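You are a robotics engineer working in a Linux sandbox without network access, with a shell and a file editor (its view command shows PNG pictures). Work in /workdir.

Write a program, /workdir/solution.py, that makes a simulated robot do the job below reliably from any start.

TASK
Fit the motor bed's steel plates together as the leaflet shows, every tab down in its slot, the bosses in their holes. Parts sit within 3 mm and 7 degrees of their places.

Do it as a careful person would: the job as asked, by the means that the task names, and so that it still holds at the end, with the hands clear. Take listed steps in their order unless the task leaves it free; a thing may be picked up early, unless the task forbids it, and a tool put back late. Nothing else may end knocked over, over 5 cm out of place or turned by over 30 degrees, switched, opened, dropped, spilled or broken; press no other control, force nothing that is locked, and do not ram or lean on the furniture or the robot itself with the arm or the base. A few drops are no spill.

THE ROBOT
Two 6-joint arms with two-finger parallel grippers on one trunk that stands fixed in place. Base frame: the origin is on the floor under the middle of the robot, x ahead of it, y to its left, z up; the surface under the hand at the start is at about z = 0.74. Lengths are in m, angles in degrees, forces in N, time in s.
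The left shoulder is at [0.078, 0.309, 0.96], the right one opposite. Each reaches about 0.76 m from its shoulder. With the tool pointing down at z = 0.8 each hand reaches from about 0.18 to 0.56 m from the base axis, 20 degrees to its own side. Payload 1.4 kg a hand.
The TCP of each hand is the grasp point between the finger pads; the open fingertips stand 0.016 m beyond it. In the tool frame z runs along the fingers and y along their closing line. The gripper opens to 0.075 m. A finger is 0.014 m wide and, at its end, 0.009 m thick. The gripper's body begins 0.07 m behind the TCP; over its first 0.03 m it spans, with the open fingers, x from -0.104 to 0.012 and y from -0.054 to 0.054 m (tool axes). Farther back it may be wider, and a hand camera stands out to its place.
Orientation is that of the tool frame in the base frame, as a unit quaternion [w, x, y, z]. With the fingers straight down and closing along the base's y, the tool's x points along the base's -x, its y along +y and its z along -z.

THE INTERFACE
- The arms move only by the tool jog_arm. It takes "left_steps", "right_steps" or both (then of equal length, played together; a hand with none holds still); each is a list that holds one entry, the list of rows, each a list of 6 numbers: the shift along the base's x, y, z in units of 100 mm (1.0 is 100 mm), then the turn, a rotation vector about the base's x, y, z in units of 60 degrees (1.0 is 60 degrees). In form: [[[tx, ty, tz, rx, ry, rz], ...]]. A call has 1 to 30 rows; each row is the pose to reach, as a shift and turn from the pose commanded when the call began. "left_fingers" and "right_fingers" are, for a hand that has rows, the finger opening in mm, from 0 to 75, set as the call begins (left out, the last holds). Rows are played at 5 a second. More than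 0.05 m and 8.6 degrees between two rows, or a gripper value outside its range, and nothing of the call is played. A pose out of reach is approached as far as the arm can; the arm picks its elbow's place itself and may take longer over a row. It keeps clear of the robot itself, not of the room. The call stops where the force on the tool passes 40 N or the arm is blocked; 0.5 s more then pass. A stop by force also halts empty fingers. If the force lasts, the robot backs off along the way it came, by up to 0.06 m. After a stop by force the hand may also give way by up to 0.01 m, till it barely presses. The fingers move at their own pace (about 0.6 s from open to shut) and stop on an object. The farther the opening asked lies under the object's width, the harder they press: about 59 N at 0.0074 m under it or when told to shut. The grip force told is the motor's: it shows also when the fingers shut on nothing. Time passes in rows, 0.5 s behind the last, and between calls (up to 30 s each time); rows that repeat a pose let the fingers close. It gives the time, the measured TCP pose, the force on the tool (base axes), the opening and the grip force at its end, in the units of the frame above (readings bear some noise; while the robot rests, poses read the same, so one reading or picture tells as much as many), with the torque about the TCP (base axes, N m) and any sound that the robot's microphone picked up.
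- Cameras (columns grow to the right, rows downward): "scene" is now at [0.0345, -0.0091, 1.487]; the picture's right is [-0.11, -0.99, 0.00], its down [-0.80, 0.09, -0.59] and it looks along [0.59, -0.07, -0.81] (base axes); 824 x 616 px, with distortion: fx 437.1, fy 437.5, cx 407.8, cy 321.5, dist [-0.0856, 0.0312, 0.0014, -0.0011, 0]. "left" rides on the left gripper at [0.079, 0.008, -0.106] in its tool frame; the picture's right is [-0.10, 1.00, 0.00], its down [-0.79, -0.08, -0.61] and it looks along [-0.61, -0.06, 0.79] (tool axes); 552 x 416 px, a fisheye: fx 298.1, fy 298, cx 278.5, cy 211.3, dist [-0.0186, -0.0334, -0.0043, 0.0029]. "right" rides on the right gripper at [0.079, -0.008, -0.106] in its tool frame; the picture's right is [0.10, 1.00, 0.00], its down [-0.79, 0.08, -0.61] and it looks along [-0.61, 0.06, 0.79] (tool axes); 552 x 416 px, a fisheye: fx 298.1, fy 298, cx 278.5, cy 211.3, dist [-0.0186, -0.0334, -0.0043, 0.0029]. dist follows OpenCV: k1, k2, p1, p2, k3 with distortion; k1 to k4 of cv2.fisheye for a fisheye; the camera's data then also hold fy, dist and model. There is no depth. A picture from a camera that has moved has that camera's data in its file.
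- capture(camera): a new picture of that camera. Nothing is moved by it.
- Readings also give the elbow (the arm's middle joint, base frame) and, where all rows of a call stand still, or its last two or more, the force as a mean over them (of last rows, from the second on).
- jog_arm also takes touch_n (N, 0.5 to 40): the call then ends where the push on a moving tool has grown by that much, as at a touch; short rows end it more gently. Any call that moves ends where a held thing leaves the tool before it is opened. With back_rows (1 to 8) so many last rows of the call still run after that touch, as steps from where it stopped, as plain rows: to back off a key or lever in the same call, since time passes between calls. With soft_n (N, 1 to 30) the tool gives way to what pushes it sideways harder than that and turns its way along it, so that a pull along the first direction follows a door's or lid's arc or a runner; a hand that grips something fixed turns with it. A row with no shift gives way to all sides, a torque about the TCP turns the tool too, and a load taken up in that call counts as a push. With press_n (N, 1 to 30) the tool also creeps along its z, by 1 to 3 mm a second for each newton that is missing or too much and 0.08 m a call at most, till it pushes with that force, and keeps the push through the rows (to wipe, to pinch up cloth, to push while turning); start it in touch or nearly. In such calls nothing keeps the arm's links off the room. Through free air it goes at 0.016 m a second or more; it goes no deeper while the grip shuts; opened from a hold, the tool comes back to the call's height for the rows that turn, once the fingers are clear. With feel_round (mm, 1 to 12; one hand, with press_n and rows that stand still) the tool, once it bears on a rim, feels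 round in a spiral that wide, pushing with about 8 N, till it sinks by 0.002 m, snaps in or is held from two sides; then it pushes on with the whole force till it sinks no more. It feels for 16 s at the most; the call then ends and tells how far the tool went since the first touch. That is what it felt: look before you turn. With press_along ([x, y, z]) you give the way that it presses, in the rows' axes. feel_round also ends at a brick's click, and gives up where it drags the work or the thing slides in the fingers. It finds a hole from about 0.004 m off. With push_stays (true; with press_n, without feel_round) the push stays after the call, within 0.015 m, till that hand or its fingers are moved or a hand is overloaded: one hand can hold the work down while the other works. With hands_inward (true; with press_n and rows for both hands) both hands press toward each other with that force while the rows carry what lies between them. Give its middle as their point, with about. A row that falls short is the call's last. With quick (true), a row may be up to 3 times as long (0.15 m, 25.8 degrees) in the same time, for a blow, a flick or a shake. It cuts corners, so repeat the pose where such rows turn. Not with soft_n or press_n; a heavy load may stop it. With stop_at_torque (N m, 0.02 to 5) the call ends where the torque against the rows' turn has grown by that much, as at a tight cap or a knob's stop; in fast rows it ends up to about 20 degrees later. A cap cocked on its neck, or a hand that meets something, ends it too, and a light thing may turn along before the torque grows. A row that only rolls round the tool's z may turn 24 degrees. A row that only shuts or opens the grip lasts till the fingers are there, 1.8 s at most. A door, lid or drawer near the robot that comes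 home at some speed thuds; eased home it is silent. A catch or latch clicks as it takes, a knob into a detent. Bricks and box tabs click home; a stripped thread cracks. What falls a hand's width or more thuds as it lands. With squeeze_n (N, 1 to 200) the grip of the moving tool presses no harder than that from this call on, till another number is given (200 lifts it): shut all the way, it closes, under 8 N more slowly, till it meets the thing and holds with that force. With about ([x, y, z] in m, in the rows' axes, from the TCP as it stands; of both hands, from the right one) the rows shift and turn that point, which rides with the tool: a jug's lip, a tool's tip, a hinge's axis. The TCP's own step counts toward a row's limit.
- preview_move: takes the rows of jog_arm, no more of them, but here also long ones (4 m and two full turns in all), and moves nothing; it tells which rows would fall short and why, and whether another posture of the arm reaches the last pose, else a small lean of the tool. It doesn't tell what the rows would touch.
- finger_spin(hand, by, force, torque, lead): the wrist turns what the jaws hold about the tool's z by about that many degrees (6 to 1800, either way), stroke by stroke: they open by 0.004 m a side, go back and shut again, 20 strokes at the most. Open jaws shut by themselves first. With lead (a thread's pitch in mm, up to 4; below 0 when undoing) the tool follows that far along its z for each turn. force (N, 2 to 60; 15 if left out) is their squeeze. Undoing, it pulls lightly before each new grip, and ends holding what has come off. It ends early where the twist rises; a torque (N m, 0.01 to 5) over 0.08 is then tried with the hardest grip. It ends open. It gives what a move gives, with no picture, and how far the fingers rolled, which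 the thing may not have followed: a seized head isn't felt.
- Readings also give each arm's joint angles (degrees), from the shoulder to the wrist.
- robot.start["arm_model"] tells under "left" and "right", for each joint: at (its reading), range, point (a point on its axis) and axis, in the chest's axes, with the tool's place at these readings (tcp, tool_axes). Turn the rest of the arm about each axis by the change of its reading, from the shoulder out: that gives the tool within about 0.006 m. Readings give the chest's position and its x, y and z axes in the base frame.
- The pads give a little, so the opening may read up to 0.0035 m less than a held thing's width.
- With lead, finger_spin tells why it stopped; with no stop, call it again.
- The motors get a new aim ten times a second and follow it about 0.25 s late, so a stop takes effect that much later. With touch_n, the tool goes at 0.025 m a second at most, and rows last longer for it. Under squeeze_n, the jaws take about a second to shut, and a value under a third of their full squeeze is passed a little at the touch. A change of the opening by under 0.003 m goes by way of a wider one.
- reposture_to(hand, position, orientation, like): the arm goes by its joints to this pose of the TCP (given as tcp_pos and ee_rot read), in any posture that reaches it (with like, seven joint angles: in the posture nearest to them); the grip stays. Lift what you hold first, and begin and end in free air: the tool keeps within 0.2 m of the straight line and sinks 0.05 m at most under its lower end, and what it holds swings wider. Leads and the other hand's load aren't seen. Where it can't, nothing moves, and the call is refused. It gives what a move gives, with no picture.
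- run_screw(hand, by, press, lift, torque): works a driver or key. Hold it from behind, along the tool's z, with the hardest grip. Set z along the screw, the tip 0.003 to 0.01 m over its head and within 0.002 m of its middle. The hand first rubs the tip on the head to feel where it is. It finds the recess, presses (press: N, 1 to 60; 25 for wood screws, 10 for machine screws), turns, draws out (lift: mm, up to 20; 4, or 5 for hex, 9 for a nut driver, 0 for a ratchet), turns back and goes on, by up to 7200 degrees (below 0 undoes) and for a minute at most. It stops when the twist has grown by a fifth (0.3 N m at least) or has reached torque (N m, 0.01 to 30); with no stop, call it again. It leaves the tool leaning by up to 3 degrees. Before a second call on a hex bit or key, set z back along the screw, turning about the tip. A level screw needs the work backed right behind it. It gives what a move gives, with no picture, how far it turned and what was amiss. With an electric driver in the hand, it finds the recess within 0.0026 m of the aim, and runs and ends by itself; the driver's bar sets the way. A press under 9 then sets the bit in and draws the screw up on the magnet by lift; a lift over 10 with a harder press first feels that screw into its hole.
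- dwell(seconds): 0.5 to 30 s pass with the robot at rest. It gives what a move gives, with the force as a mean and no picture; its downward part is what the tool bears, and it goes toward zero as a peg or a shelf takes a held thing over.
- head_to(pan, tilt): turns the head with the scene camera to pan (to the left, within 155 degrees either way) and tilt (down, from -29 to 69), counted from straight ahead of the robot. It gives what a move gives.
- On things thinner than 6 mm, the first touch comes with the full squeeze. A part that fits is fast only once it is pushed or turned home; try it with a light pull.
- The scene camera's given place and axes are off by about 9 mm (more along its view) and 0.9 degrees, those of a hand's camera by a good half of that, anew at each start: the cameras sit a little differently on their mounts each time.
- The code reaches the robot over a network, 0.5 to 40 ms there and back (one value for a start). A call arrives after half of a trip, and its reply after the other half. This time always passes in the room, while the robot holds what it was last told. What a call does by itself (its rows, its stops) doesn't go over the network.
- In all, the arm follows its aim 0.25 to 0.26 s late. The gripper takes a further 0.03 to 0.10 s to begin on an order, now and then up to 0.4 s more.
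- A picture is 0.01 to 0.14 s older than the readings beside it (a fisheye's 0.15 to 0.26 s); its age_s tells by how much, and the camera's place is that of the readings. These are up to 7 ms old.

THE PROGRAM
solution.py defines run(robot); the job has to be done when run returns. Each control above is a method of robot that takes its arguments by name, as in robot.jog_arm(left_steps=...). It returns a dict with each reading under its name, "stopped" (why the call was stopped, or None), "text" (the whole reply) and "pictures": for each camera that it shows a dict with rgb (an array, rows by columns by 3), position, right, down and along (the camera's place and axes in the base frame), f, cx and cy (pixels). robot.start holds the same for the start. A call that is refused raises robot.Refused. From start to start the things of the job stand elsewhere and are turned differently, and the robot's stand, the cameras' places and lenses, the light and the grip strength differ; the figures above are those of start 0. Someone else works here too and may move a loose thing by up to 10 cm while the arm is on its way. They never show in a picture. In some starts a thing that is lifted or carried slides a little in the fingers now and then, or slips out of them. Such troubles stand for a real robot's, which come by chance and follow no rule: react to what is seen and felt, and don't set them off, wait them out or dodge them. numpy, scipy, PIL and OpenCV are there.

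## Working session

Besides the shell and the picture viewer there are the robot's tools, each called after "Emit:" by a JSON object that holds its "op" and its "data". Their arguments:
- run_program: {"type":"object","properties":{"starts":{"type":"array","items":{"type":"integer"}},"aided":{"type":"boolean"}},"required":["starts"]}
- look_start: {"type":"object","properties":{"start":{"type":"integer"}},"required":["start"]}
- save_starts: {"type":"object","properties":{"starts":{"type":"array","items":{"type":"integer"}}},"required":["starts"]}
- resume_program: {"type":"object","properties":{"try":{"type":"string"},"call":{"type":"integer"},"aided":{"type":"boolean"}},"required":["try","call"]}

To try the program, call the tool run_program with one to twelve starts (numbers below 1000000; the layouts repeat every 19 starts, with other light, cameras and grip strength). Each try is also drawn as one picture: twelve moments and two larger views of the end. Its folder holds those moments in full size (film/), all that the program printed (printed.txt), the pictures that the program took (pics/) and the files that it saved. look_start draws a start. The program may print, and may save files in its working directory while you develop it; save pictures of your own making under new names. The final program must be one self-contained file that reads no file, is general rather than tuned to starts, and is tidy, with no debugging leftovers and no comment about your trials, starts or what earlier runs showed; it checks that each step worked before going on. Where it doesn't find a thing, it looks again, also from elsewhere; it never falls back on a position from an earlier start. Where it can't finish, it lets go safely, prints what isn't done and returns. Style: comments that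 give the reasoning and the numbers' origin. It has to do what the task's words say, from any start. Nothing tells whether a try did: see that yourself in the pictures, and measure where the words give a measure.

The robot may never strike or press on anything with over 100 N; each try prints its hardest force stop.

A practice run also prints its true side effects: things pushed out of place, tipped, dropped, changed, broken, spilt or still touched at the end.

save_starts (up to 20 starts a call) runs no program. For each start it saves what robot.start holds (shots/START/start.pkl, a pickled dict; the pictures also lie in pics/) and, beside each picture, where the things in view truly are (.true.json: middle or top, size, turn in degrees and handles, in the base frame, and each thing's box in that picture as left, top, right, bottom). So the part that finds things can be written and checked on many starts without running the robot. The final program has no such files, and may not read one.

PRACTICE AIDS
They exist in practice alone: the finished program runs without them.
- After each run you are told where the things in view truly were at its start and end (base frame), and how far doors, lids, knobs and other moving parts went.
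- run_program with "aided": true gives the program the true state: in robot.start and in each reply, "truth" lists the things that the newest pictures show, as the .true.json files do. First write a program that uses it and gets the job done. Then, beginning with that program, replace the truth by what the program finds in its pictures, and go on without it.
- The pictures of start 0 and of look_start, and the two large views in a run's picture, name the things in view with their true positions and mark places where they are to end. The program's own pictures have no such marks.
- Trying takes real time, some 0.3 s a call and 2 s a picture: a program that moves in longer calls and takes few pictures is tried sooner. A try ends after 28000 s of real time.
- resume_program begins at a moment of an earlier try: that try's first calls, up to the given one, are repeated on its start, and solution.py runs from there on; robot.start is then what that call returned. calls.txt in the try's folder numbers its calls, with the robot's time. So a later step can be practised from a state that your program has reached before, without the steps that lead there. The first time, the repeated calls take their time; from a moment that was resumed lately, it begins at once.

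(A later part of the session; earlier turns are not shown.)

Emit:
{"op": "run_program", "data": {"starts": [19,20,22,24,27,28,30,31,35,37]}}

```text
start 19: the program ran to its end; ended at 235 s after 88 calls; force stops 0; side effects: none; picture: runs/023_start19/film.png
truly, at the start (base frame, m): square middle rib middle [0.537, 0.297, 0.779], turned -3.0 degrees; long rib middle [0.445, -0.342, 0.78], turned -11.0 degrees; sloped end rib middle [0.54, 0.349, 0.783], turned -3.0 degrees; lifting eye middle [0.407, -0.278, 0.78], turned -11.0 degrees; top rail middle [0.443, 0.068, 0.751], turned -2.0 degrees; square middle rib middle [0.534, 0.245, 0.779], turned -3.0 degrees; long rib middle [0.434, -0.396, 0.78], turned -11.0 degrees; sloped end rib middle [0.531, 0.193, 0.783], turned -3.0 degrees; lifting eye middle [0.505, -0.298, 0.78], turned -11.0 degrees; top rail middle [0.696, 0.051, 0.743], turned 83.0 degrees; round boss middle [0.386, -0.111, 0.758], turned 179.0 degrees; round boss middle [0.48, -0.016, 0.759], turned 86.0 degrees; round boss middle [0.546, -0.082, 0.751], turned 134.0 degrees; round boss middle [0.552, -0.205, 0.751], turned 1.0 degrees; long plate stand middle [0.445, -0.342, 0.753], turned -101.0 degrees; sole plate middle [0.425, -0.035, 0.744], turned -90.0 degrees
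truly, at the end (base frame, m): square middle rib middle [0.537, 0.297, 0.779], turned -3.0 degrees; long rib middle [0.445, -0.342, 0.78], turned -11.0 degrees; sloped end rib middle [0.54, 0.349, 0.783], turned -3.0 degrees; lifting eye middle [0.407, -0.278, 0.78], turned -11.0 degrees; top rail middle [0.425, 0.418, 0.743], turned 47.0 degrees; square middle rib middle [0.534, 0.245, 0.779], turned -3.0 degrees; long rib middle [0.434, -0.396, 0.78], turned -11.0 degrees; sloped end rib middle [0.531, 0.193, 0.783], turned -3.0 degrees; lifting eye middle [0.505, -0.298, 0.78], turned -11.0 degrees; top rail middle [0.681, 0.338, 0.743], turned 111.0 degrees; round boss middle [0.397, 0.208, 0.751], turned -36.0 degrees; round boss middle [0.391, 0.148, 0.751], turned -72.0 degrees; round boss middle [0.546, -0.082, 0.751], turned 134.0 degrees; round boss middle [0.552, -0.205, 0.751], turned 1.0 degrees; short plate stand middle [0.536, 0.271, 0.753], turned -93.0 degrees; carton of flap discs middle [0.895, 0.385, 0.795], turned -87.0 degrees
the top rail has moved
no clear way for the left arm
no clear way for the left arm
no clear way for the left arm
no clear way for the left arm
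no clear way for the left arm
no clear way for the left arm
no clear way for the left arm
no clear way for the left arm
no clear way for the left arm
no clear way for the left arm
no clear way for the left arm
no clear way for the left arm
Traceback (most recent call last):
  File "solution.py", line 1152, in travel
    raise Trouble(f"no clear way for the {arm.hand} arm")
<run_path>.Trouble: no clear way for the left arm

start 20: the program ran to its end; ended at 1154 s after 392 calls; force stops 0; side effects: none; picture: runs/023_start20/film.png
truly, at the start (base frame, m): square middle rib middle [0.435, 0.298, 0.779], turned 5.0 degrees; long rib middle [0.469, -0.311, 0.78], turned -1.0 degrees; sloped end rib middle [0.431, 0.349, 0.783], turned 5.0 degrees; lifting eye middle [0.419, -0.255, 0.78], turned -1.0 degrees; top rail middle [0.481, -0.172, 0.751], turned 168.0 degrees; square middle rib middle [0.44, 0.246, 0.779], turned 5.0 degrees; long rib middle [0.468, -0.366, 0.78], turned -1.0 degrees; sloped end rib middle [0.444, 0.194, 0.783], turned 5.0 degrees; lifting eye middle [0.519, -0.256, 0.78], turned -1.0 degrees; top rail middle [0.658, 0.166, 0.757], turned -98.0 degrees; round boss middle [0.44, -0.071, 0.759], turned -19.0 degrees; round boss middle [0.675, -0.122, 0.751], turned 105.0 degrees; round boss middle [0.531, 0.043, 0.751], turned 164.0 degrees; round boss middle [0.401, -0.466, 0.751], turned 35.0 degrees; sole plate middle [0.425, -0.035, 0.744], turned -90.0 degrees; short plate stand middle [0.437, 0.272, 0.753], turned -85.0 degrees
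truly, at the end (base frame, m): square middle rib middle [0.424, -0.01, 0.779], turned 0.0 degrees; long rib middle [0.453, -0.035, 0.772], turned 90.0 degrees; sloped end rib middle [0.425, 0.04, 0.776], turned 0.0 degrees; lifting eye middle [0.425, -0.16, 0.772], turned 1.0 degrees; top rail middle [0.47, -0.035, 0.808], turned -90.0 degrees; square middle rib middle [0.425, -0.06, 0.779], turned 0.0 degrees; long rib middle [0.397, -0.035, 0.772], turned 90.0 degrees; sloped end rib middle [0.425, -0.11, 0.776], turned 0.0 degrees; lifting eye middle [0.425, 0.09, 0.772], turned 0.0 degrees; top rail middle [0.658, 0.166, 0.757], turned -98.0 degrees; round boss middle [0.404, 0.426, 0.75], turned 96.0 degrees; round boss middle [0.675, -0.122, 0.751], turned 105.0 degrees; round boss middle [0.531, 0.043, 0.751], turned 164.0 degrees; round boss middle [0.401, -0.466, 0.751], turned 35.0 degrees; long plate stand middle [0.469, -0.311, 0.753], turned -91.0 degrees; short plate stand middle [0.437, 0.272, 0.753], turned -85.0 degrees
no clear way for the left arm
the round boss slipped out of the fingers
the top rail slipped out of the fingers
no clear way for the left arm
no clear way for the left arm
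no clear way for the left arm
no clear way for the left arm
no clear way for the left arm
no clear way for the left arm
no clear way for the left arm
no clear way for the left arm
no clear way for the left arm
no clear way for the left arm
no clear way for the left arm
no clear way for the left arm
no clear way for the left arm
no clear way for the left arm
no clear way for the left arm
no clear way for the left arm
no clear way for the left arm
no clear way for the left arm

start 22: the program ran to its end; ended at 1265 s after 494 calls; force stops 0; side effects: bed end is still touched; picture: runs/023_start22/film.png
truly, at the start (base frame, m): square middle rib middle [0.332, 0.324, 0.779], turned -3.0 degrees; long rib middle [0.342, -0.291, 0.78], turned 3.0 degrees; sloped end rib middle [0.335, 0.376, 0.783], turned -3.0 degrees; lifting eye middle [0.289, -0.239, 0.78], turned 3.0 degrees; top rail middle [0.321, 0.115, 0.751], turned -32.0 degrees; square middle rib middle [0.329, 0.272, 0.779], turned -3.0 degrees; long rib middle [0.345, -0.346, 0.78], turned 3.0 degrees; sloped end rib middle [0.326, 0.221, 0.783], turned -3.0 degrees; lifting eye middle [0.389, -0.233, 0.78], turned 3.0 degrees; top rail middle [0.531, 0.185, 0.753], turned -4.0 degrees; round boss middle [0.567, -0.179, 0.751], turned -140.0 degrees; round boss middle [0.464, -0.023, 0.751], turned -17.0 degrees; round boss middle [0.456, -0.115, 0.75], turned 105.0 degrees; round boss middle [0.22, -0.074, 0.751], turned 124.0 degrees; sole plate middle [0.325, 0.015, 0.744], turned -90.0 degrees; short plate stand middle [0.33, 0.298, 0.753], turned -93.0 degrees
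truly, at the end (base frame, m): square middle rib middle [0.324, 0.04, 0.779], turned 0.0 degrees; long rib middle [0.353, 0.015, 0.772], turned 90.0 degrees; sloped end rib middle [0.325, -0.06, 0.776], turned 0.0 degrees; lifting eye middle [0.289, -0.239, 0.78], turned 3.0 degrees; top rail middle [0.414, -0.487, 0.743], turned 154.0 degrees; square middle rib middle [0.325, -0.01, 0.779], turned 0.0 degrees; long rib middle [0.297, 0.015, 0.772], turned 90.0 degrees; sloped end rib middle [0.218, 0.539, 0.93], turned 30.0 degrees; lifting eye middle [0.389, -0.233, 0.78], turned 3.0 degrees; top rail middle [0.527, 0.215, 0.743], turned -27.0 degrees; round boss middle [0.567, -0.179, 0.751], turned -140.0 degrees; round boss middle [0.464, -0.023, 0.751], turned -17.0 degrees; round boss middle [0.441, -0.151, 0.75], turned 172.0 degrees; round boss middle [0.22, -0.074, 0.751], turned 124.0 degrees; short plate stand middle [0.33, 0.298, 0.753], turned -93.0 degrees; long plate stand middle [0.342, -0.291, 0.753], turned -87.0 degrees
the left arm: the pose is out of reach
the left arm: the pose is out of reach
the left arm: the pose is out of reach
the left arm: the pose is out of reach
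the left arm: the pose is out of reach
the left arm: the pose is out of reach
the left arm: the pose is out of reach
the left arm: the pose is out of reach
the left arm: the pose is out of reach
the left arm: the pose is out of reach
the left arm: the pose is out of reach
the left arm: the pose is out of reach
the left arm: the pose is out of reach
the left arm: the pose is out of reach
the left arm: the pose is out of reach

start 24: the program ran to its end; ended at 883 s after 314 calls; force stops 0; side effects: bed lug is still touched; picture: runs/023_start24/film.png
truly, at the start (base frame, m): square middle rib middle [0.492, 0.322, 0.779], turned -4.0 degrees; long rib middle [0.51, -0.277, 0.78], turned -5.0 degrees; sloped end rib middle [0.496, 0.374, 0.783], turned -4.0 degrees; lifting eye middle [0.464, -0.218, 0.78], turned -5.0 degrees; top rail middle [0.45, 0.116, 0.751], turned -175.0 degrees; square middle rib middle [0.488, 0.27, 0.779], turned -4.0 degrees; long rib middle [0.505, -0.332, 0.78], turned -5.0 degrees; sloped end rib middle [0.483, 0.218, 0.783], turned -4.0 degrees; lifting eye middle [0.564, -0.226, 0.78], turned -5.0 degrees; top rail middle [0.706, 0.14, 0.755], turned 102.0 degrees; round boss middle [0.721, -0.088, 0.751], turned -7.0 degrees; round boss middle [0.66, -0.296, 0.751], turned 109.0 degrees; round boss middle [0.596, -0.001, 0.751], turned -1.0 degrees; round boss middle [0.612, -0.157, 0.751], turned 52.0 degrees; sole plate middle [0.475, 0.015, 0.744], turned -90.0 degrees; short plate stand middle [0.49, 0.296, 0.753], turned -94.0 degrees
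truly, at the end (base frame, m): square middle rib middle [0.475, -0.01, 0.779], turned 0.0 degrees; long rib middle [0.503, 0.015, 0.772], turned 90.0 degrees; sloped end rib middle [0.475, -0.06, 0.776], turned 0.0 degrees; lifting eye middle [0.475, -0.11, 0.772], turned 0.0 degrees; top rail middle [0.5, -0.418, 0.743], turned 164.0 degrees; square middle rib middle [0.475, 0.04, 0.779], turned 0.0 degrees; long rib middle [0.447, 0.015, 0.772], turned 90.0 degrees; sloped end rib middle [0.475, 0.09, 0.776], turned 0.0 degrees; lifting eye middle [0.216, -0.561, 0.934], turned -35.0 degrees; top rail middle [0.706, 0.14, 0.755], turned 102.0 degrees; round boss middle [0.721, -0.088, 0.751], turned -7.0 degrees; round boss middle [0.66, -0.296, 0.751], turned 109.0 degrees; round boss middle [0.596, -0.001, 0.751], turned -1.0 degrees; round boss middle [0.612, -0.157, 0.751], turned 52.0 degrees; short plate stand middle [0.49, 0.296, 0.753], turned -94.0 degrees
the top rail has moved
no clear way for the left arm
no clear way for the left arm
no clear way for the left arm
the lifting eye has moved
the lifting eye has moved
no clear way for the right arm
no clear way for the right arm
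no clear way for the right arm
no clear way for the right arm
no clear way for the right arm
no clear way for the right arm
no clear way for the right arm
no clear way for the right arm
no clear way for the right arm
no clear way for the right arm
no clear way for the right arm
no clear way for the right arm
no clear way for the right arm

start 27: the program ran to its end; ended at 1290 s after 489 calls; force stops 0; side effects: none; picture: runs/023_start27/film.png
truly, at the start (base frame, m): square middle rib middle [0.391, 0.372, 0.779], turned 0.0 degrees; long rib middle [0.395, -0.276, 0.78], turned 14.0 degrees; sloped end rib middle [0.391, 0.424, 0.783], turned 0.0 degrees; lifting eye middle [0.333, -0.235, 0.78], turned 14.0 degrees; top rail middle [0.422, -0.069, 0.751], turned -42.0 degrees; square middle rib middle [0.391, 0.32, 0.779], turned 0.0 degrees; long rib middle [0.409, -0.329, 0.78], turned 14.0 degrees; sloped end rib middle [0.392, 0.268, 0.783], turned 0.0 degrees; lifting eye middle [0.43, -0.21, 0.78], turned 14.0 degrees; top rail middle [0.523, 0.128, 0.757], turned 96.0 degrees; round boss middle [0.309, -0.087, 0.759], turned 80.0 degrees; round boss middle [0.259, -0.133, 0.751], turned -69.0 degrees; round boss middle [0.612, 0.259, 0.751], turned -9.0 degrees; round boss middle [0.602, -0.267, 0.751], turned -74.0 degrees; sole plate middle [0.375, 0.015, 0.744], turned -90.0 degrees; long plate stand middle [0.395, -0.276, 0.753], turned -76.0 degrees
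truly, at the end (base frame, m): square middle rib middle [0.375, -0.01, 0.779], turned 0.0 degrees; long rib middle [0.403, 0.015, 0.772], turned 90.0 degrees; sloped end rib middle [0.375, -0.06, 0.776], turned 0.0 degrees; lifting eye middle [0.375, -0.11, 0.772], turned 0.0 degrees; top rail middle [0.328, 0.016, 0.808], turned 90.0 degrees; square middle rib middle [0.374, 0.04, 0.779], turned 0.0 degrees; long rib middle [0.347, 0.015, 0.772], turned 90.0 degrees; sloped end rib middle [0.375, 0.09, 0.776], turned 0.0 degrees; lifting eye middle [0.375, 0.14, 0.772], turned 0.0 degrees; top rail middle [0.42, 0.016, 0.808], turned 90.0 degrees; round boss middle [0.42, -0.034, 0.816], turned 30.0 degrees; round boss middle [0.42, 0.066, 0.816], turned -17.0 degrees; round boss middle [0.328, 0.066, 0.816], turned -112.0 degrees; round boss middle [0.328, -0.034, 0.816], turned 14.0 degrees; short plate stand middle [0.391, 0.347, 0.753], turned -90.0 degrees; long plate stand middle [0.395, -0.276, 0.753], turned -76.0 degrees

start 28: the program ran to its end; ended at 1033 s after 372 calls; force stops 0; side effects: none; picture: runs/023_start28/film.png
truly, at the start (base frame, m): square middle rib middle [0.478, 0.351, 0.779], turned 24.0 degrees; long rib middle [0.452, -0.251, 0.78], turned -3.0 degrees; sloped end rib middle [0.457, 0.398, 0.783], turned 24.0 degrees; lifting eye middle [0.405, -0.193, 0.78], turned -3.0 degrees; top rail middle [0.577, -0.074, 0.755], turned -9.0 degrees; square middle rib middle [0.499, 0.303, 0.779], turned 24.0 degrees; long rib middle [0.45, -0.306, 0.78], turned -3.0 degrees; sloped end rib middle [0.52, 0.255, 0.783], turned 24.0 degrees; lifting eye middle [0.505, -0.198, 0.78], turned -3.0 degrees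; top rail middle [0.705, 0.127, 0.743], turned 92.0 degrees; round boss middle [0.398, 0.053, 0.759], turned -114.0 degrees; round boss middle [0.382, 0.127, 0.759], turned 39.0 degrees; round boss middle [0.32, -0.006, 0.75], turned 91.0 degrees; round boss middle [0.314, -0.129, 0.75], turned -92.0 degrees; long plate stand middle [0.452, -0.251, 0.753], turned -93.0 degrees; sole plate middle [0.425, 0.015, 0.744], turned -90.0 degrees
truly, at the end (base frame, m): square middle rib middle [0.424, 0.04, 0.779], turned 0.0 degrees; long rib middle [0.397, 0.015, 0.772], turned 90.0 degrees; sloped end rib middle [0.425, 0.09, 0.776], turned 0.0 degrees; lifting eye middle [0.425, -0.11, 0.772], turned 0.0 degrees; top rail middle [0.47, 0.014, 0.807], turned 90.0 degrees; square middle rib middle [0.425, -0.01, 0.779], turned 0.0 degrees; long rib middle [0.453, 0.015, 0.772], turned 90.0 degrees; sloped end rib middle [0.425, -0.06, 0.776], turned 0.0 degrees; lifting eye middle [0.425, 0.14, 0.772], turned 0.0 degrees; top rail middle [0.705, 0.127, 0.743], turned 92.0 degrees; round boss middle [0.394, 0.209, 0.751], turned -85.0 degrees; round boss middle [0.448, -0.394, 0.751], turned 23.0 degrees; round boss middle [0.32, -0.006, 0.75], turned 91.0 degrees; round boss middle [0.314, -0.129, 0.75], turned -92.0 degrees; short plate stand middle [0.488, 0.327, 0.753], turned -66.0 degrees; long plate stand middle [0.452, -0.251, 0.753], turned -93.0 degrees
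no clear way for the left arm
no clear way for the left arm
no clear way for the left arm
no clear way for the left arm
no clear way for the left arm
no clear way for the left arm
no clear way for the left arm
no clear way for the left arm
no clear way for the left arm
no clear way for the left arm
no clear way for the left arm
no clear way for the left arm
no clear way for the left arm
no clear way for the left arm
no clear way for the left arm
no clear way for the left arm
no clear way for the left arm
no clear way for the left arm

start 30: the program ran to its end; ended at 1761 s after 470 calls; force stops 0; side effects: none; picture: runs/023_start30/film.png
truly, at the start (base frame, m): square middle rib middle [0.477, 0.254, 0.779], turned 0.0 degrees; long rib middle [0.423, -0.408, 0.78], turned -5.0 degrees; sloped end rib middle [0.477, 0.306, 0.783], turned 0.0 degrees; lifting eye middle [0.378, -0.349, 0.78], turned -5.0 degrees; top rail middle [0.379, -0.041, 0.751], turned 138.0 degrees; square middle rib middle [0.476, 0.202, 0.779], turned 0.0 degrees; long rib middle [0.418, -0.463, 0.78], turned -5.0 degrees; sloped end rib middle [0.476, 0.15, 0.783], turned 0.0 degrees; lifting eye middle [0.478, -0.358, 0.78], turned -5.0 degrees; top rail middle [0.658, -0.028, 0.75], turned 122.0 degrees; round boss middle [0.674, 0.154, 0.751], turned 44.0 degrees; round boss middle [0.688, -0.31, 0.751], turned -122.0 degrees; round boss middle [0.419, -0.199, 0.759], turned 66.0 degrees; round boss middle [0.558, -0.237, 0.751], turned -116.0 degrees; short plate stand middle [0.476, 0.228, 0.753], turned -90.0 degrees; long plate stand middle [0.423, -0.408, 0.753], turned -95.0 degrees
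truly, at the end (base frame, m): square middle rib middle [0.477, 0.254, 0.779], turned 0.0 degrees; long rib middle [0.423, -0.408, 0.78], turned -5.0 degrees; sloped end rib middle [0.477, 0.306, 0.783], turned 0.0 degrees; lifting eye middle [0.378, -0.349, 0.78], turned -5.0 degrees; top rail middle [0.379, -0.041, 0.751], turned 138.0 degrees; square middle rib middle [0.476, 0.202, 0.779], turned 0.0 degrees; long rib middle [0.418, -0.463, 0.78], turned -5.0 degrees; sloped end rib middle [0.476, 0.15, 0.783], turned 0.0 degrees; lifting eye middle [0.478, -0.358, 0.78], turned -5.0 degrees; top rail middle [0.658, -0.028, 0.75], turned 122.0 degrees; round boss middle [0.674, 0.154, 0.751], turned 44.0 degrees; round boss middle [0.688, -0.31, 0.751], turned -122.0 degrees; round boss middle [0.419, -0.199, 0.759], turned 66.0 degrees; round boss middle [0.558, -0.237, 0.751], turned -116.0 degrees; long plate stand middle [0.423, -0.408, 0.753], turned -95.0 degrees; large gear middle [0.375, 0.83, 0.751], turned 180.0 degrees
a top rail is nowhere to be seen
a top rail is nowhere to be seen
a top rail is nowhere to be seen
a top rail is nowhere to be seen
a top rail is nowhere to be seen
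a top rail is nowhere to be seen
a top rail is nowhere to be seen
a top rail is nowhere to be seen
a top rail is nowhere to be seen
a top rail is nowhere to be seen
a top rail is nowhere to be seen
a top rail is nowhere to be seen
a top rail is nowhere to be seen
a top rail is nowhere to be seen
a top rail is nowhere to be seen

start 31: the program ran to its end; ended at 1453 s after 476 calls; force stops 0; side effects: none; picture: runs/023_start31/film.png
truly, at the start (base frame, m): square middle rib middle [0.393, 0.317, 0.779], turned -29.0 degrees; long rib middle [0.332, -0.317, 0.78], turned -9.0 degrees; sloped end rib middle [0.418, 0.362, 0.783], turned -29.0 degrees; lifting eye middle [0.291, -0.255, 0.78], turned -9.0 degrees; top rail middle [0.327, -0.032, 0.751], turned -173.0 degrees; square middle rib middle [0.367, 0.272, 0.779], turned -29.0 degrees; long rib middle [0.323, -0.372, 0.78], turned -9.0 degrees; sloped end rib middle [0.342, 0.226, 0.783], turned -29.0 degrees; lifting eye middle [0.39, -0.271, 0.78], turned -9.0 degrees; top rail middle [0.536, 0.039, 0.757], turned -68.0 degrees; round boss middle [0.539, -0.38, 0.751], turned 153.0 degrees; round boss middle [0.555, -0.322, 0.751], turned 129.0 degrees; round boss middle [0.243, -0.208, 0.75], turned 2.0 degrees; round boss middle [0.331, -0.091, 0.759], turned -61.0 degrees; sole plate middle [0.325, -0.035, 0.744], turned -90.0 degrees; long plate stand middle [0.332, -0.317, 0.753], turned -99.0 degrees
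truly, at the end (base frame, m): square middle rib middle [0.383, 0.299, 0.768], turned -29.0 degrees; long rib middle [0.297, -0.035, 0.772], turned 90.0 degrees; sloped end rib middle [0.417, 0.362, 0.783], turned -29.0 degrees; lifting eye middle [0.291, -0.255, 0.78], turned -9.0 degrees; top rail middle [0.383, -0.485, 0.743], turned 153.0 degrees; square middle rib middle [0.324, -0.06, 0.779], turned 0.0 degrees; long rib middle [0.353, -0.035, 0.772], turned 90.0 degrees; sloped end rib middle [0.341, 0.226, 0.783], turned -29.0 degrees; lifting eye middle [0.39, -0.271, 0.78], turned -9.0 degrees; top rail middle [0.536, 0.039, 0.757], turned -68.0 degrees; round boss middle [0.539, -0.38, 0.751], turned 153.0 degrees; round boss middle [0.555, -0.322, 0.751], turned 129.0 degrees; round boss middle [0.354, -0.546, 0.75], turned -127.0 degrees; round boss middle [0.443, -0.217, 0.751], turned 72.0 degrees; long plate stand middle [0.332, -0.317, 0.753], turned -99.0 degrees; short plate stand middle [0.379, 0.294, 0.753], turned -119.0 degrees
the square middle rib slipped out of the fingers
the square middle rib cannot be taken as it lies
the square middle rib cannot be taken as it lies
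the square middle rib cannot be taken as it lies
the square middle rib cannot be taken as it lies
the square middle rib cannot be taken as it lies
the square middle rib cannot be taken as it lies
the square middle rib cannot be taken as it lies
the square middle rib cannot be taken as it lies
the square middle rib cannot be taken as it lies
the square middle rib cannot be taken as it lies

start 35: the program ran to its end; ended at 1016 s after 349 calls; force stops 0; side effects: none; picture: runs/023_start35/film.png
truly, at the start (base frame, m): square middle rib middle [0.475, 0.358, 0.779], turned 37.0 degrees; long rib middle [0.488, -0.247, 0.78], turned 2.0 degrees; sloped end rib middle [0.444, 0.399, 0.783], turned 37.0 degrees; lifting eye middle [0.436, -0.194, 0.78], turned 2.0 degrees; top rail middle [0.748, 0.118, 0.743], turned -86.0 degrees; square middle rib middle [0.506, 0.316, 0.779], turned 37.0 degrees; long rib middle [0.49, -0.302, 0.78], turned 2.0 degrees; sloped end rib middle [0.538, 0.275, 0.783], turned 37.0 degrees; lifting eye middle [0.536, -0.19, 0.78], turned 2.0 degrees; top rail middle [0.666, -0.048, 0.755], turned -173.0 degrees; round boss middle [0.75, -0.148, 0.751], turned -100.0 degrees; round boss middle [0.397, 0.016, 0.759], turned 43.0 degrees; round boss middle [0.375, -0.037, 0.751], turned 96.0 degrees; round boss middle [0.475, 0.074, 0.759], turned 97.0 degrees; short plate stand middle [0.491, 0.337, 0.753], turned -53.0 degrees; long plate stand middle [0.488, -0.247, 0.753], turned -88.0 degrees
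truly, at the end (base frame, m): square middle rib middle [0.475, 0.04, 0.779], turned 0.0 degrees; long rib middle [0.503, 0.015, 0.772], turned 90.0 degrees; sloped end rib middle [0.475, 0.09, 0.776], turned 0.0 degrees; lifting eye middle [0.475, -0.11, 0.772], turned 0.0 degrees; top rail middle [0.748, 0.118, 0.743], turned -86.0 degrees; square middle rib middle [0.475, -0.01, 0.779], turned 0.0 degrees; long rib middle [0.447, 0.015, 0.772], turned 90.0 degrees; sloped end rib middle [0.475, -0.06, 0.776], turned 0.0 degrees; lifting eye middle [0.475, 0.14, 0.772], turned 1.0 degrees; top rail middle [0.521, 0.015, 0.808], turned -90.0 degrees; round boss middle [0.75, -0.148, 0.751], turned -100.0 degrees; round boss middle [0.436, 0.196, 0.751], turned 72.0 degrees; round boss middle [0.375, -0.037, 0.751], turned 96.0 degrees; round boss middle [0.448, -0.374, 0.751], turned 81.0 degrees; short plate stand middle [0.491, 0.337, 0.753], turned -53.0 degrees
no clear way for the left arm
no clear way for the left arm
no clear way for the left arm
no clear way for the right arm
no clear way for the right arm
no clear way for the right arm
no clear way for the right arm
no clear way for the right arm
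no clear way for the left arm
no clear way for the left arm
no clear way for the left arm
no clear way for the left arm
no clear way for the left arm
no clear way for the left arm
no clear way for the left arm
no clear way for the left arm
no clear way for the left arm
no clear way for the left arm
no clear way for the left arm
no clear way for the left arm
no clear way for the left arm
no clear way for the left arm
no clear way for the left arm

start 37: the program ran to its end; ended at 913 s after 333 calls; force stops 0; side effects: none; picture: runs/023_start37/film.png
truly, at the start (base frame, m): square middle rib middle [0.432, 0.295, 0.779], turned -17.0 degrees; long rib middle [0.456, -0.327, 0.78], turned 0.0 degrees; sloped end rib middle [0.447, 0.345, 0.783], turned -17.0 degrees; lifting eye middle [0.407, -0.271, 0.78], turned 0.0 degrees; top rail middle [0.617, -0.184, 0.755], turned 0.0 degrees; square middle rib middle [0.417, 0.246, 0.779], turned -17.0 degrees; long rib middle [0.456, -0.382, 0.78], turned 0.0 degrees; sloped end rib middle [0.402, 0.196, 0.783], turned -17.0 degrees; lifting eye middle [0.507, -0.272, 0.78], turned 0.0 degrees; top rail middle [0.63, 0.18, 0.752], turned -87.0 degrees; round boss middle [0.552, -0.112, 0.751], turned 31.0 degrees; round boss middle [0.441, -0.125, 0.759], turned 13.0 degrees; round boss middle [0.437, -0.217, 0.751], turned 137.0 degrees; round boss middle [0.418, -0.472, 0.751], turned -108.0 degrees; sole plate middle [0.425, -0.035, 0.744], turned -90.0 degrees; short plate stand middle [0.425, 0.271, 0.753], turned -107.0 degrees
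truly, at the end (base frame, m): square middle rib middle [0.424, -0.06, 0.779], turned 0.0 degrees; long rib middle [0.453, -0.035, 0.772], turned 90.0 degrees; sloped end rib middle [0.425, -0.11, 0.776], turned 0.0 degrees; lifting eye middle [0.425, -0.16, 0.772], turned 0.0 degrees; top rail middle [0.471, -0.035, 0.808], turned 90.0 degrees; square middle rib middle [0.425, -0.01, 0.779], turned 0.0 degrees; long rib middle [0.397, -0.035, 0.772], turned 90.0 degrees; sloped end rib middle [0.425, 0.04, 0.776], turned 0.0 degrees; lifting eye middle [0.425, 0.09, 0.772], turned 0.0 degrees; top rail middle [0.63, 0.18, 0.752], turned -87.0 degrees; round boss middle [0.552, -0.112, 0.751], turned 31.0 degrees; round boss middle [0.45, 0.415, 0.751], turned 35.0 degrees; round boss middle [0.437, -0.217, 0.751], turned 137.0 degrees; round boss middle [0.418, -0.472, 0.751], turned -108.0 degrees; long plate stand middle [0.456, -0.328, 0.753], turned -91.0 degrees; short plate stand middle [0.425, 0.271, 0.753], turned -107.0 degrees
no clear way for the left arm
no clear way for the left arm
no clear way for the left arm
no clear way for the left arm
no clear way for the left arm
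no clear way for the left arm
no clear way for the left arm
no clear way for the left arm
no clear way for the left arm
no clear way for the left arm
no clear way for the left arm
no clear way for the left arm
no clear way for the left arm
no clear way for the left arm
no clear way for the left arm
no clear way for the left arm
no clear way for the left arm
no clear way for the left arm
```

```bash
cd /workdir && ls && wc -l src/*.py && ls runs | tail -30
```

```text
a2.py
build.py
dev.py
e1.py
e2.py
e3.py
e4.py
e5.py
e6.py
e7.py
e8.py
e9.py
lg.py
mont.py
pics
rec.py
rect.py
runs
shots
solution.py
src
start0
t1.py
t10.py
t11.py
t12.py
t13.py
t14.py
t15.py
t16.py
t17.py
t18.py
t19.py
t2.py
t20.py
t21.py
t22.py
t23.py
t24.py
t25.py
t26.py
t27.py
t28.py
t29.py
t3.py
t30.py
t31.py
t32.py
t33.py
t34.py
t35.py
t36.py
t37.py
t38.py
t39.py
t4.py
t5.py
t6.py
t7.py
t8.py
t9.py
v
xbase.py
xkin.py
xkin2.py
   116 src/a_math.py
   229 src/b_shapes.py
   357 src/c_vision.py
   185 src/d_arm_model.py
   180 src/e_arm.py
   200 src/f_bench.py
   190 src/g_survey.py
   130 src/gg_search.py
   238 src/h_plan.py
    81 src/i_handle.py
   154 src/ii_drag.py
   231 src/j_fit.py
   101 src/k_run.py
  2392 total
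011_start11
011_start12
011_start13
011_start14
011_start15
011_start16
011_start17
011_start18
012_start1
013_start1
014_start8
015_start8
016_start12
016_start8
017_start12
018_start12
019_start12
020_start12
021_start12
022_start12
023_start19
023_start20
023_start22
023_start24
023_start27
023_start28
023_start30
023_start31
023_start35
023_start37
```

```bash
cd /workdir && cat src/a_math.py src/b_shapes.py
```

```text
import copy
import itertools

import cv2
import numpy as np

MM = 0.001
DEG = np.pi / 180
TABLE = 0.74                      # height of the bench top, from the task
HANDS = ("left", "right")
EX, EY, EZ = np.eye(3)


# --------------------------------------------------------------------------------------
# Poses are 4x4 matrices; a small change of pose is six numbers (shift, rotation vector).
# --------------------------------------------------------------------------------------

def rotation(vector):
    return cv2.Rodrigues(np.asarray(vector, float))[0]


def rotation_vector(matrix):
    skew = np.array([matrix[2, 1] - matrix[1, 2], matrix[0, 2] - matrix[2, 0], matrix[1, 0] - matrix[0, 1]]) / 2
    sine, cosine = np.linalg.norm(skew), (np.trace(matrix) - 1) / 2
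    if cosine < -0.99:            # near a half turn the skew part says nothing
        return cv2.Rodrigues(np.ascontiguousarray(matrix))[0].ravel()
    return skew * (np.arctan2(sine, cosine) / sine if sine > 1e-12 else 1.0)


def pose(position=(0, 0, 0), axes=None):
    out = np.eye(4)
    out[:3, 3] = position
    if axes is not None:
        out[:3, :3] = axes
    return out


def shift(x=0.0, y=0.0, z=0.0):
    return pose((x, y, z))


def turn(axis, degrees):
    return pose(axes=rotation(np.asarray(axis) * degrees * DEG))


def inverse(t):
    return pose(-t[:3, :3].T @ t[:3, 3], t[:3, :3].T)


def from_six(six):
    return pose(six[:3], rotation(six[3:]))


def to_six(t):
    return np.r_[t[:3, 3], rotation_vector(t[:3, :3])]


def difference(a, b):
    """Shift and turn, in the axes both are given in, that lead from pose b to pose a."""
    return np.r_[a[:3, 3] - b[:3, 3], rotation_vector(a[:3, :3] @ b[:3, :3].T)]


def moved(t, six):
    """The opposite of difference: pose t shifted, and turned about its own origin."""
    return pose(t[:3, 3] + six[:3], rotation(six[3:]) @ t[:3, :3])


def about(point, change):
    """The motion that applies `change` with `point` as its origin."""
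    return pose(point) @ change @ pose(-np.asarray(point))


def apply(t, points):
    return points @ t[:3, :3].T + t[:3, 3]


def unit(v):
    return v / np.maximum(np.linalg.norm(v, axis=-1, keepdims=True), 1e-12)


def cross(a, b):
    """np.cross without its overhead."""
    return np.stack([a[..., 1] * b[..., 2] - a[..., 2] * b[..., 1],
                     a[..., 2] * b[..., 0] - a[..., 0] * b[..., 2],
                     a[..., 0] * b[..., 1] - a[..., 1] * b[..., 0]], -1)


def angle_between(a, b):
    """In degrees."""
    return np.arccos(np.clip(np.dot(unit(a), unit(b)), -1, 1)) / DEG


def orthonormal(axes):
    u, _, vt = np.linalg.svd(axes)
    return u @ vt


def from_quaternion(q):
    w, v = q[0], np.asarray(q[1:], float)
    return rotation(unit(v) * 2 * np.arctan2(np.linalg.norm(v), w))


def to_quaternion(axes):
    v = rotation_vector(axes)
    half = np.linalg.norm(v) / 2
    return [float(np.cos(half)), *(float(c) for c in unit(v) * np.sin(half))]


def heading(v):
    return np.arctan2(v[1], v[0]) / DEG


def spreads(shift_mm, turn_deg):
    """Six standard deviations from one or three of each kind; 0 means that it cannot move that way."""
    return np.r_[np.broadcast_to(shift_mm, 3) * MM, np.broadcast_to(turn_deg, 3) * DEG]


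# --------------------------------------------------------------------------------------
# Shapes. Everything on the bench is made of prisms: an outline with holes, drawn out.
# --------------------------------------------------------------------------------------

class Prism:
    """Outline and holes in mm, drawn out from low to high along z or (for plates on edge) along y."""
    CELL = 0.5 * MM
    RIM = 0.06                    # distances to the outline are tabled this far around it

    def __init__(self, outline, low, high, holes=(), along="z"):
        self.axes = np.eye(3) if along == "z" else np.array([EX, EZ, -EY])
        self.low, self.high = low * MM, high * MM
        self.loops = [self._wound(outline, 1)] + [self._wound(hole, -1) for hole in holes]
        self.box = np.array([[*self.loops[0].min(0), self.low], [*self.loops[0].max(0), self.high]])
        self.corner = self.box[0, :2] - self.RIM
        size = np.ceil((self.box[1, :2] + self.RIM - self.corner) / self.CELL).astype(int)
        solid = np.zeros(size[::-1], np.uint8)
        cv2.fillPoly(solid, [np.round((loop - self.corner) / self.CELL * 16).astype(np.int32) for loop in self.loops],
                     1, shift=4)
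        self.volume = solid.sum() * self.CELL ** 2 * (self.high - self.low)
        outside, inside = (cv2.distanceTransform(mask, cv2.DIST_L2, cv2.DIST_MASK_PRECISE) for mask in (1 - solid, solid))
        self.table = ((outside - np.maximum(inside - 1, 0)) * self.CELL).astype(np.float16)

    @staticmethod
    def _wound(loop, sense):
        """Wound so that the material lies to the left."""
        loop = np.array(loop, float) * MM
        area = np.sum(loop[:, 0] * np.roll(loop[:, 1], -1) - loop[:, 1] * np.roll(loop[:, 0], -1))
        return loop if area * sense > 0 else loop[::-1]

    def _outline_distance(self, flat):
        cell = np.rint((flat - self.corner) / self.CELL).astype(int)
        return self.table[np.clip(cell[..., 1], 0, self.table.shape[0] - 1),
                          np.clip(cell[..., 0], 0, self.table.shape[1] - 1)].astype(float)

    def distance(self, points):
        """From the surface, negative inside; never told as more than about RIM sideways."""
        local = points @ self.axes.T
        side = self._outline_distance(local[..., :2])
        face = np.maximum(self.low - local[..., 2], local[..., 2] - self.high)
        return np.minimum(np.maximum(side, face), 0) + np.hypot(np.maximum(side, 0), np.maximum(face, 0))

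    def hides(self, eye, points):
        """Which of the lines from the eye to the points pass through the prism."""
        eye, rays = self.axes @ eye, (points - eye) @ self.axes.T
        rays[np.abs(rays) < 1e-9] = 1e-9
        near, far = (self.box[0] + 0.1 * MM - eye) / rays, (self.box[1] - 0.1 * MM - eye) / rays
        enter = np.maximum(np.minimum(near, far).max(1), 0)
        leave = np.minimum(np.maximum(near, far).min(1), 1)
        hidden = enter < leave
        if hidden.any():
            along = enter[hidden, None] + (leave - enter)[hidden, None] * np.linspace(0.02, 0.98, 9)
            inside = self._outline_distance(eye[:2] + along[..., None] * rays[hidden, None, :2]) < -0.2 * MM
            hidden[hidden] = inside.any(1)
        return hidden

    def edges(self):
        """Each edge as its two ends, the normals of its two faces, and whether it is a sharp one."""
        out = []
        for loop in self.loops:
            ahead = unit(np.roll(loop, -1, 0) - loop)
            outward = np.c_[ahead[:, 1], -ahead[:, 0], np.zeros(len(loop))]
            for i, (a, b) in enumerate(zip(loop, np.roll(loop, -1, 0))):
                out.append(([*a, self.high], [*b, self.high], EZ, outward[i], True))
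                out.append(([*a, self.low], [*b, self.low], -EZ, outward[i], True))
                out.append(([*a, self.low], [*a, self.high], outward[i - 1], outward[i],
                            outward[i - 1] @ outward[i] < np.cos(25 * DEG)))
        return [(*(np.array(v) @ self.axes for v in edge[:4]), edge[4]) for edge in out]


class Shape:
    """Prisms (or bare lines, in mm), with points strewn along their edges for the cameras to look for."""

    def __init__(self, name, prisms, spacing=1.0 * MM, lines=()):
        self.name, self.prisms, self.spacing = name, prisms, spacing
        edges = [edge for prism in prisms for edge in prism.edges()]
        edges += [(a * MM, b * MM, EX, -EX, True) for line in lines for a, b in zip(line, line[1:])]
        rows = []
        for number, (a, b, first, second, sharp) in enumerate(edges):
            length = np.linalg.norm(b - a)
            count = max(1, round(length / spacing))
            for t in (np.arange(count) + 0.5) / count:
                rows.append([*(a + t * (b - a)), *((b - a) / length), *first, *second, sharp, number])
        rows = np.array(rows)
        # Where two prisms meet, an edge may lie buried in the other one.
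        rows = rows[self.distance(rows[:, :3] + 0.6 * MM * (rows[:, 6:9] + rows[:, 9:12])) > 0]
        self.points, self.tangents, self.first, self.second = (rows[:, i:i + 3] for i in (0, 3, 6, 9))
        self.sharp, self.edge = rows[:, 12] > 0, rows[:, 13].astype(int)
        # Golden-ratio ranks: the points under any rank are spread evenly, so far things can be thinned out.
        order = np.lexsort((np.arange(len(rows)), np.round(self.first @ [1, 2, 3], 3) * self.sharp))
        self.rank = np.empty(len(rows))
        self.rank[order] = np.arange(len(rows)) * 0.6180339887 % 1
        self.probes = self.points[self.rank < spacing / (4 * MM)]   # enough to feel for collisions
        core = (self.points - 2.4 * MM * (self.first + self.second))[self.sharp & (self.rank < spacing / (4 * MM))]
        self.core = core[self.distance(core) < -1.8 * MM]           # well inside it
        self.box = np.array([self.points.min(0), self.points.max(0)])
        self.middle = self.box.mean(0)
        self.mass = 7850 * sum(prism.volume for prism in prisms)    # if it is of steel
        self.radius = np.linalg.norm(self.points - self.middle, axis=1).max()

    def distance(self, points):
        return np.min([np.ones(len(points))] + [prism.distance(points) for prism in self.prisms], 0)

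    def hides(self, eye, points):
        return np.any([np.zeros(len(points), bool)] + [prism.hides(eye, points) for prism in self.prisms], 0)


def rectangle(x, y, length, width):
    return [(x + a * length / 2, y + b * width / 2) for a, b in ((-1, -1), (1, -1), (1, 1), (-1, 1))]


def circle(x, y, diameter, corners=24):
    angles = np.arange(corners) * 2 * np.pi / corners
    return np.c_[x + diameter / 2 * np.cos(angles), y + diameter / 2 * np.sin(angles)]


def both_ways(*values):
    return [sign * value for value in values for sign in (-1, 1)]


def plate(name, half, holes=()):
    """A 5 mm plate on edge, from the half of its outline at x > 0; z = 0 is its shoulder on the sole plate."""
    outline = list(half) + [(-x, z) for x, z in half[::-1]]
    return Shape(name, [Prism(outline, -2.5, 2.5, holes, along="y")])


def tab(x, width, root, tip):
    """Outline of a tab, from smaller to larger x."""
    cut = tip - np.sign(tip - root)
    return [(x - width / 2, root), (x - width / 2, cut), (x - width / 2 + 1, tip),
            (x + width / 2 - 1, tip), (x + width / 2, cut), (x + width / 2, root)]


def notch(x, mouth, bottom):
    """Outline of a 6 mm notch with 2 mm lead-ins, from smaller to larger x."""
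    lead = mouth + 2 * np.sign(bottom - mouth)
    return [(x - 5, mouth), (x - 3, lead), (x - 3, bottom), (x + 3, bottom), (x + 3, lead), (x + 5, mouth)]


def stand(name, length, width, grooves):
    """A board with a pair of battens for each groove."""
    battens = [Prism(rectangle(0, y + side, length - 4, 8), 8, 26) for y in grooves for side in (-8, 8)]
    return Shape(name, [Prism(rectangle(0, 0, length, width), 0, 8)] + battens, 1.5 * MM)


# All sizes in mm, measured on close pictures of the parts.
SOLE = Shape("sole plate", [Prism(
    rectangle(0, 0, 164, 290), -8, 0,
    [rectangle(x, y, 5.8, 24.8) for x in both_ways(28) for y in both_ways(50)]
    + [rectangle(x, y, 18.8, 5.8) for x in both_ways(58) for y in both_ways(75)]
    + [rectangle(0, y, 30.8, 5.8) for y in both_ways(125)]
    + [circle(x, y, 13) for x in both_ways(62) for y in both_ways(122)])])
LONG_RIB = plate("long rib", tab(50, 24, 0, -7.4) + [(100, 0), (100, 31), (87, 56)]
                 + notch(75, 56, 27.7)[::-1] + notch(25, 56, 27.7)[::-1])
MIDDLE_RIB = plate("square middle rib", notch(28, 0, 28.3) + [(62, 0), (62, 56)] + tab(46, 16, 56, 62.5)[::-1])
END_RIB = plate("sloped end rib", notch(28, 0, 28.3) + tab(58, 18, 0, -7.4) + [(78, 0), (78, 10), (60, 56)]
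                + tab(46, 16, 56, 62.5)[::-1])
EYE = plate("lifting eye", [(15, -7.4), (15, 0), (24, 0)]
            + [(24 * np.cos(a * DEG), 32 + 24 * np.sin(a * DEG)) for a in range(0, 90, 12)], [circle(0, 33, 22.6)])
RAIL = Shape("top rail", [Prism(
    rectangle(0, 0, 186, 34), -3.5, 3.5,
    [rectangle(x, 0, 6.4, 17.2) for x in both_ways(25, 75)] + [circle(x, 0, 12.8) for x in both_ways(50)])])
BOSS = Shape("round boss", [Prism(circle(0, 0, 21.6, 32), -8, 8, [circle(0, 0, 8, 16)]),
                            Prism(circle(0, 0, 12), -14.5, -8)], 0.8 * MM)
LONG_STAND = stand("long plate stand", 224, 150, (-55, 0, 55))
SHORT_STAND = stand("short plate stand", 174, 196, both_ways(26, 78))
REST = Shape("rail rest", [Prism(rectangle(0, y, 118, 16), 0, 14) for y in both_ways(63)]
             + [Prism(rectangle(0, 0, 16, 110), 0, 5)], 1.5 * MM)
BLOCK = Shape("boss block", [Prism(rectangle(0, 0, 40, 200), 0, 12, [circle(0, y, 13.6) for y in both_ways(26, 78)])])
LEAFLET = Shape("leaflet", [Prism(rectangle(147, 0, 294, 424), -2, 0)], 3 * MM)
# The robot's deck and mast, with the 12 mm that it wants its arms to stay off them.
DECK = Shape("robot's deck", [Prism(rectangle(112, 0, 100, 900), 820, 894), Prism(circle(0, 0, 130, 12), 894, 1400)], 6 * MM)
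PLATES = (LONG_RIB, MIDDLE_RIB, END_RIB, EYE)
PARTS = (*PLATES, RAIL, BOSS)


class Thing:
    """A shape at a place."""

    def __init__(self, shape, place):
        self.shape, self.pose = shape, place
        self.home = None          # of a part that is fitted: its pose by the leaflet
        self.tried = []           # the ways in which it has been taken up
        self.moves = 0            # how often it has been moved ahead of its turn
        self.likely = []          # where it would come to rest if it slipped from the fingers

    @property
    def middle(self):
        return apply(self.pose, self.shape.middle)

    @property
    def probes(self):
        return apply(self.pose, self.shape.probes)

    def nearest(self, points, limit):
        """Distance to the nearest of the points, negative if one is inside, `limit` at most."""
        local = (points - self.pose[:3, 3]) @ self.pose[:3, :3]
        local = local[np.all((local > self.shape.box[0] - limit) & (local < self.shape.box[1] + limit), 1)]
        return min(limit, self.shape.distance(local).min()) if len(local) else limit

    def overlaps(self, others):
        """Whether it lies some millimetres deep in one of the others."""
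        return any(a.nearest(apply(b.pose, b.shape.core), MM) < -0.5 * MM for other in others for a, b in ((self, other), (other, self))
                   if np.linalg.norm(a.middle - b.middle) < a.shape.radius + b.shape.radius)


class Obstacles:
    """The bench top, the things on it, a wall at the back that stands for the leaflet and the boxes, and an arm."""
    FAR = 25 * MM                 # any larger clearance is told as this
    SHYNESS = 32 * MM             # the robot refuses to bring its arms nearer to each other than about this

    def __init__(self, things, wall=np.inf, floor=TABLE, arm=()):
        self.things, self.wall, self.floor = [*things, *arm], wall, floor
        self.pads = np.r_[np.zeros(len(things)), np.full(len(arm), self.SHYNESS)]
        self.probes = [thing.probes for thing in self.things]
        self.low, self.high = (np.array([end(p, 0) for p in self.probes]).reshape(-1, 3) + sign * (self.pads[:, None] + 3 * MM)
                               for end, sign in ((np.min, -1), (np.max, 1)))

    def clearance(self, movers, least=FAR):
        for mover in movers:
            probes = mover.probes
            low, high = probes.min(0), probes.max(0)
            least = min(least, low[2] - self.floor, self.wall - high[0])
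            for i in np.flatnonzero(np.all((self.low < high + least) & (self.high > low - least), 1)):
                pad = self.pads[i] * (mover.shape not in PARTS)
                limit = max(least, 0) + pad
                least = min(least, self.things[i].nearest(probes, limit) - pad, mover.nearest(self.probes[i], limit) - pad)
        return least
```

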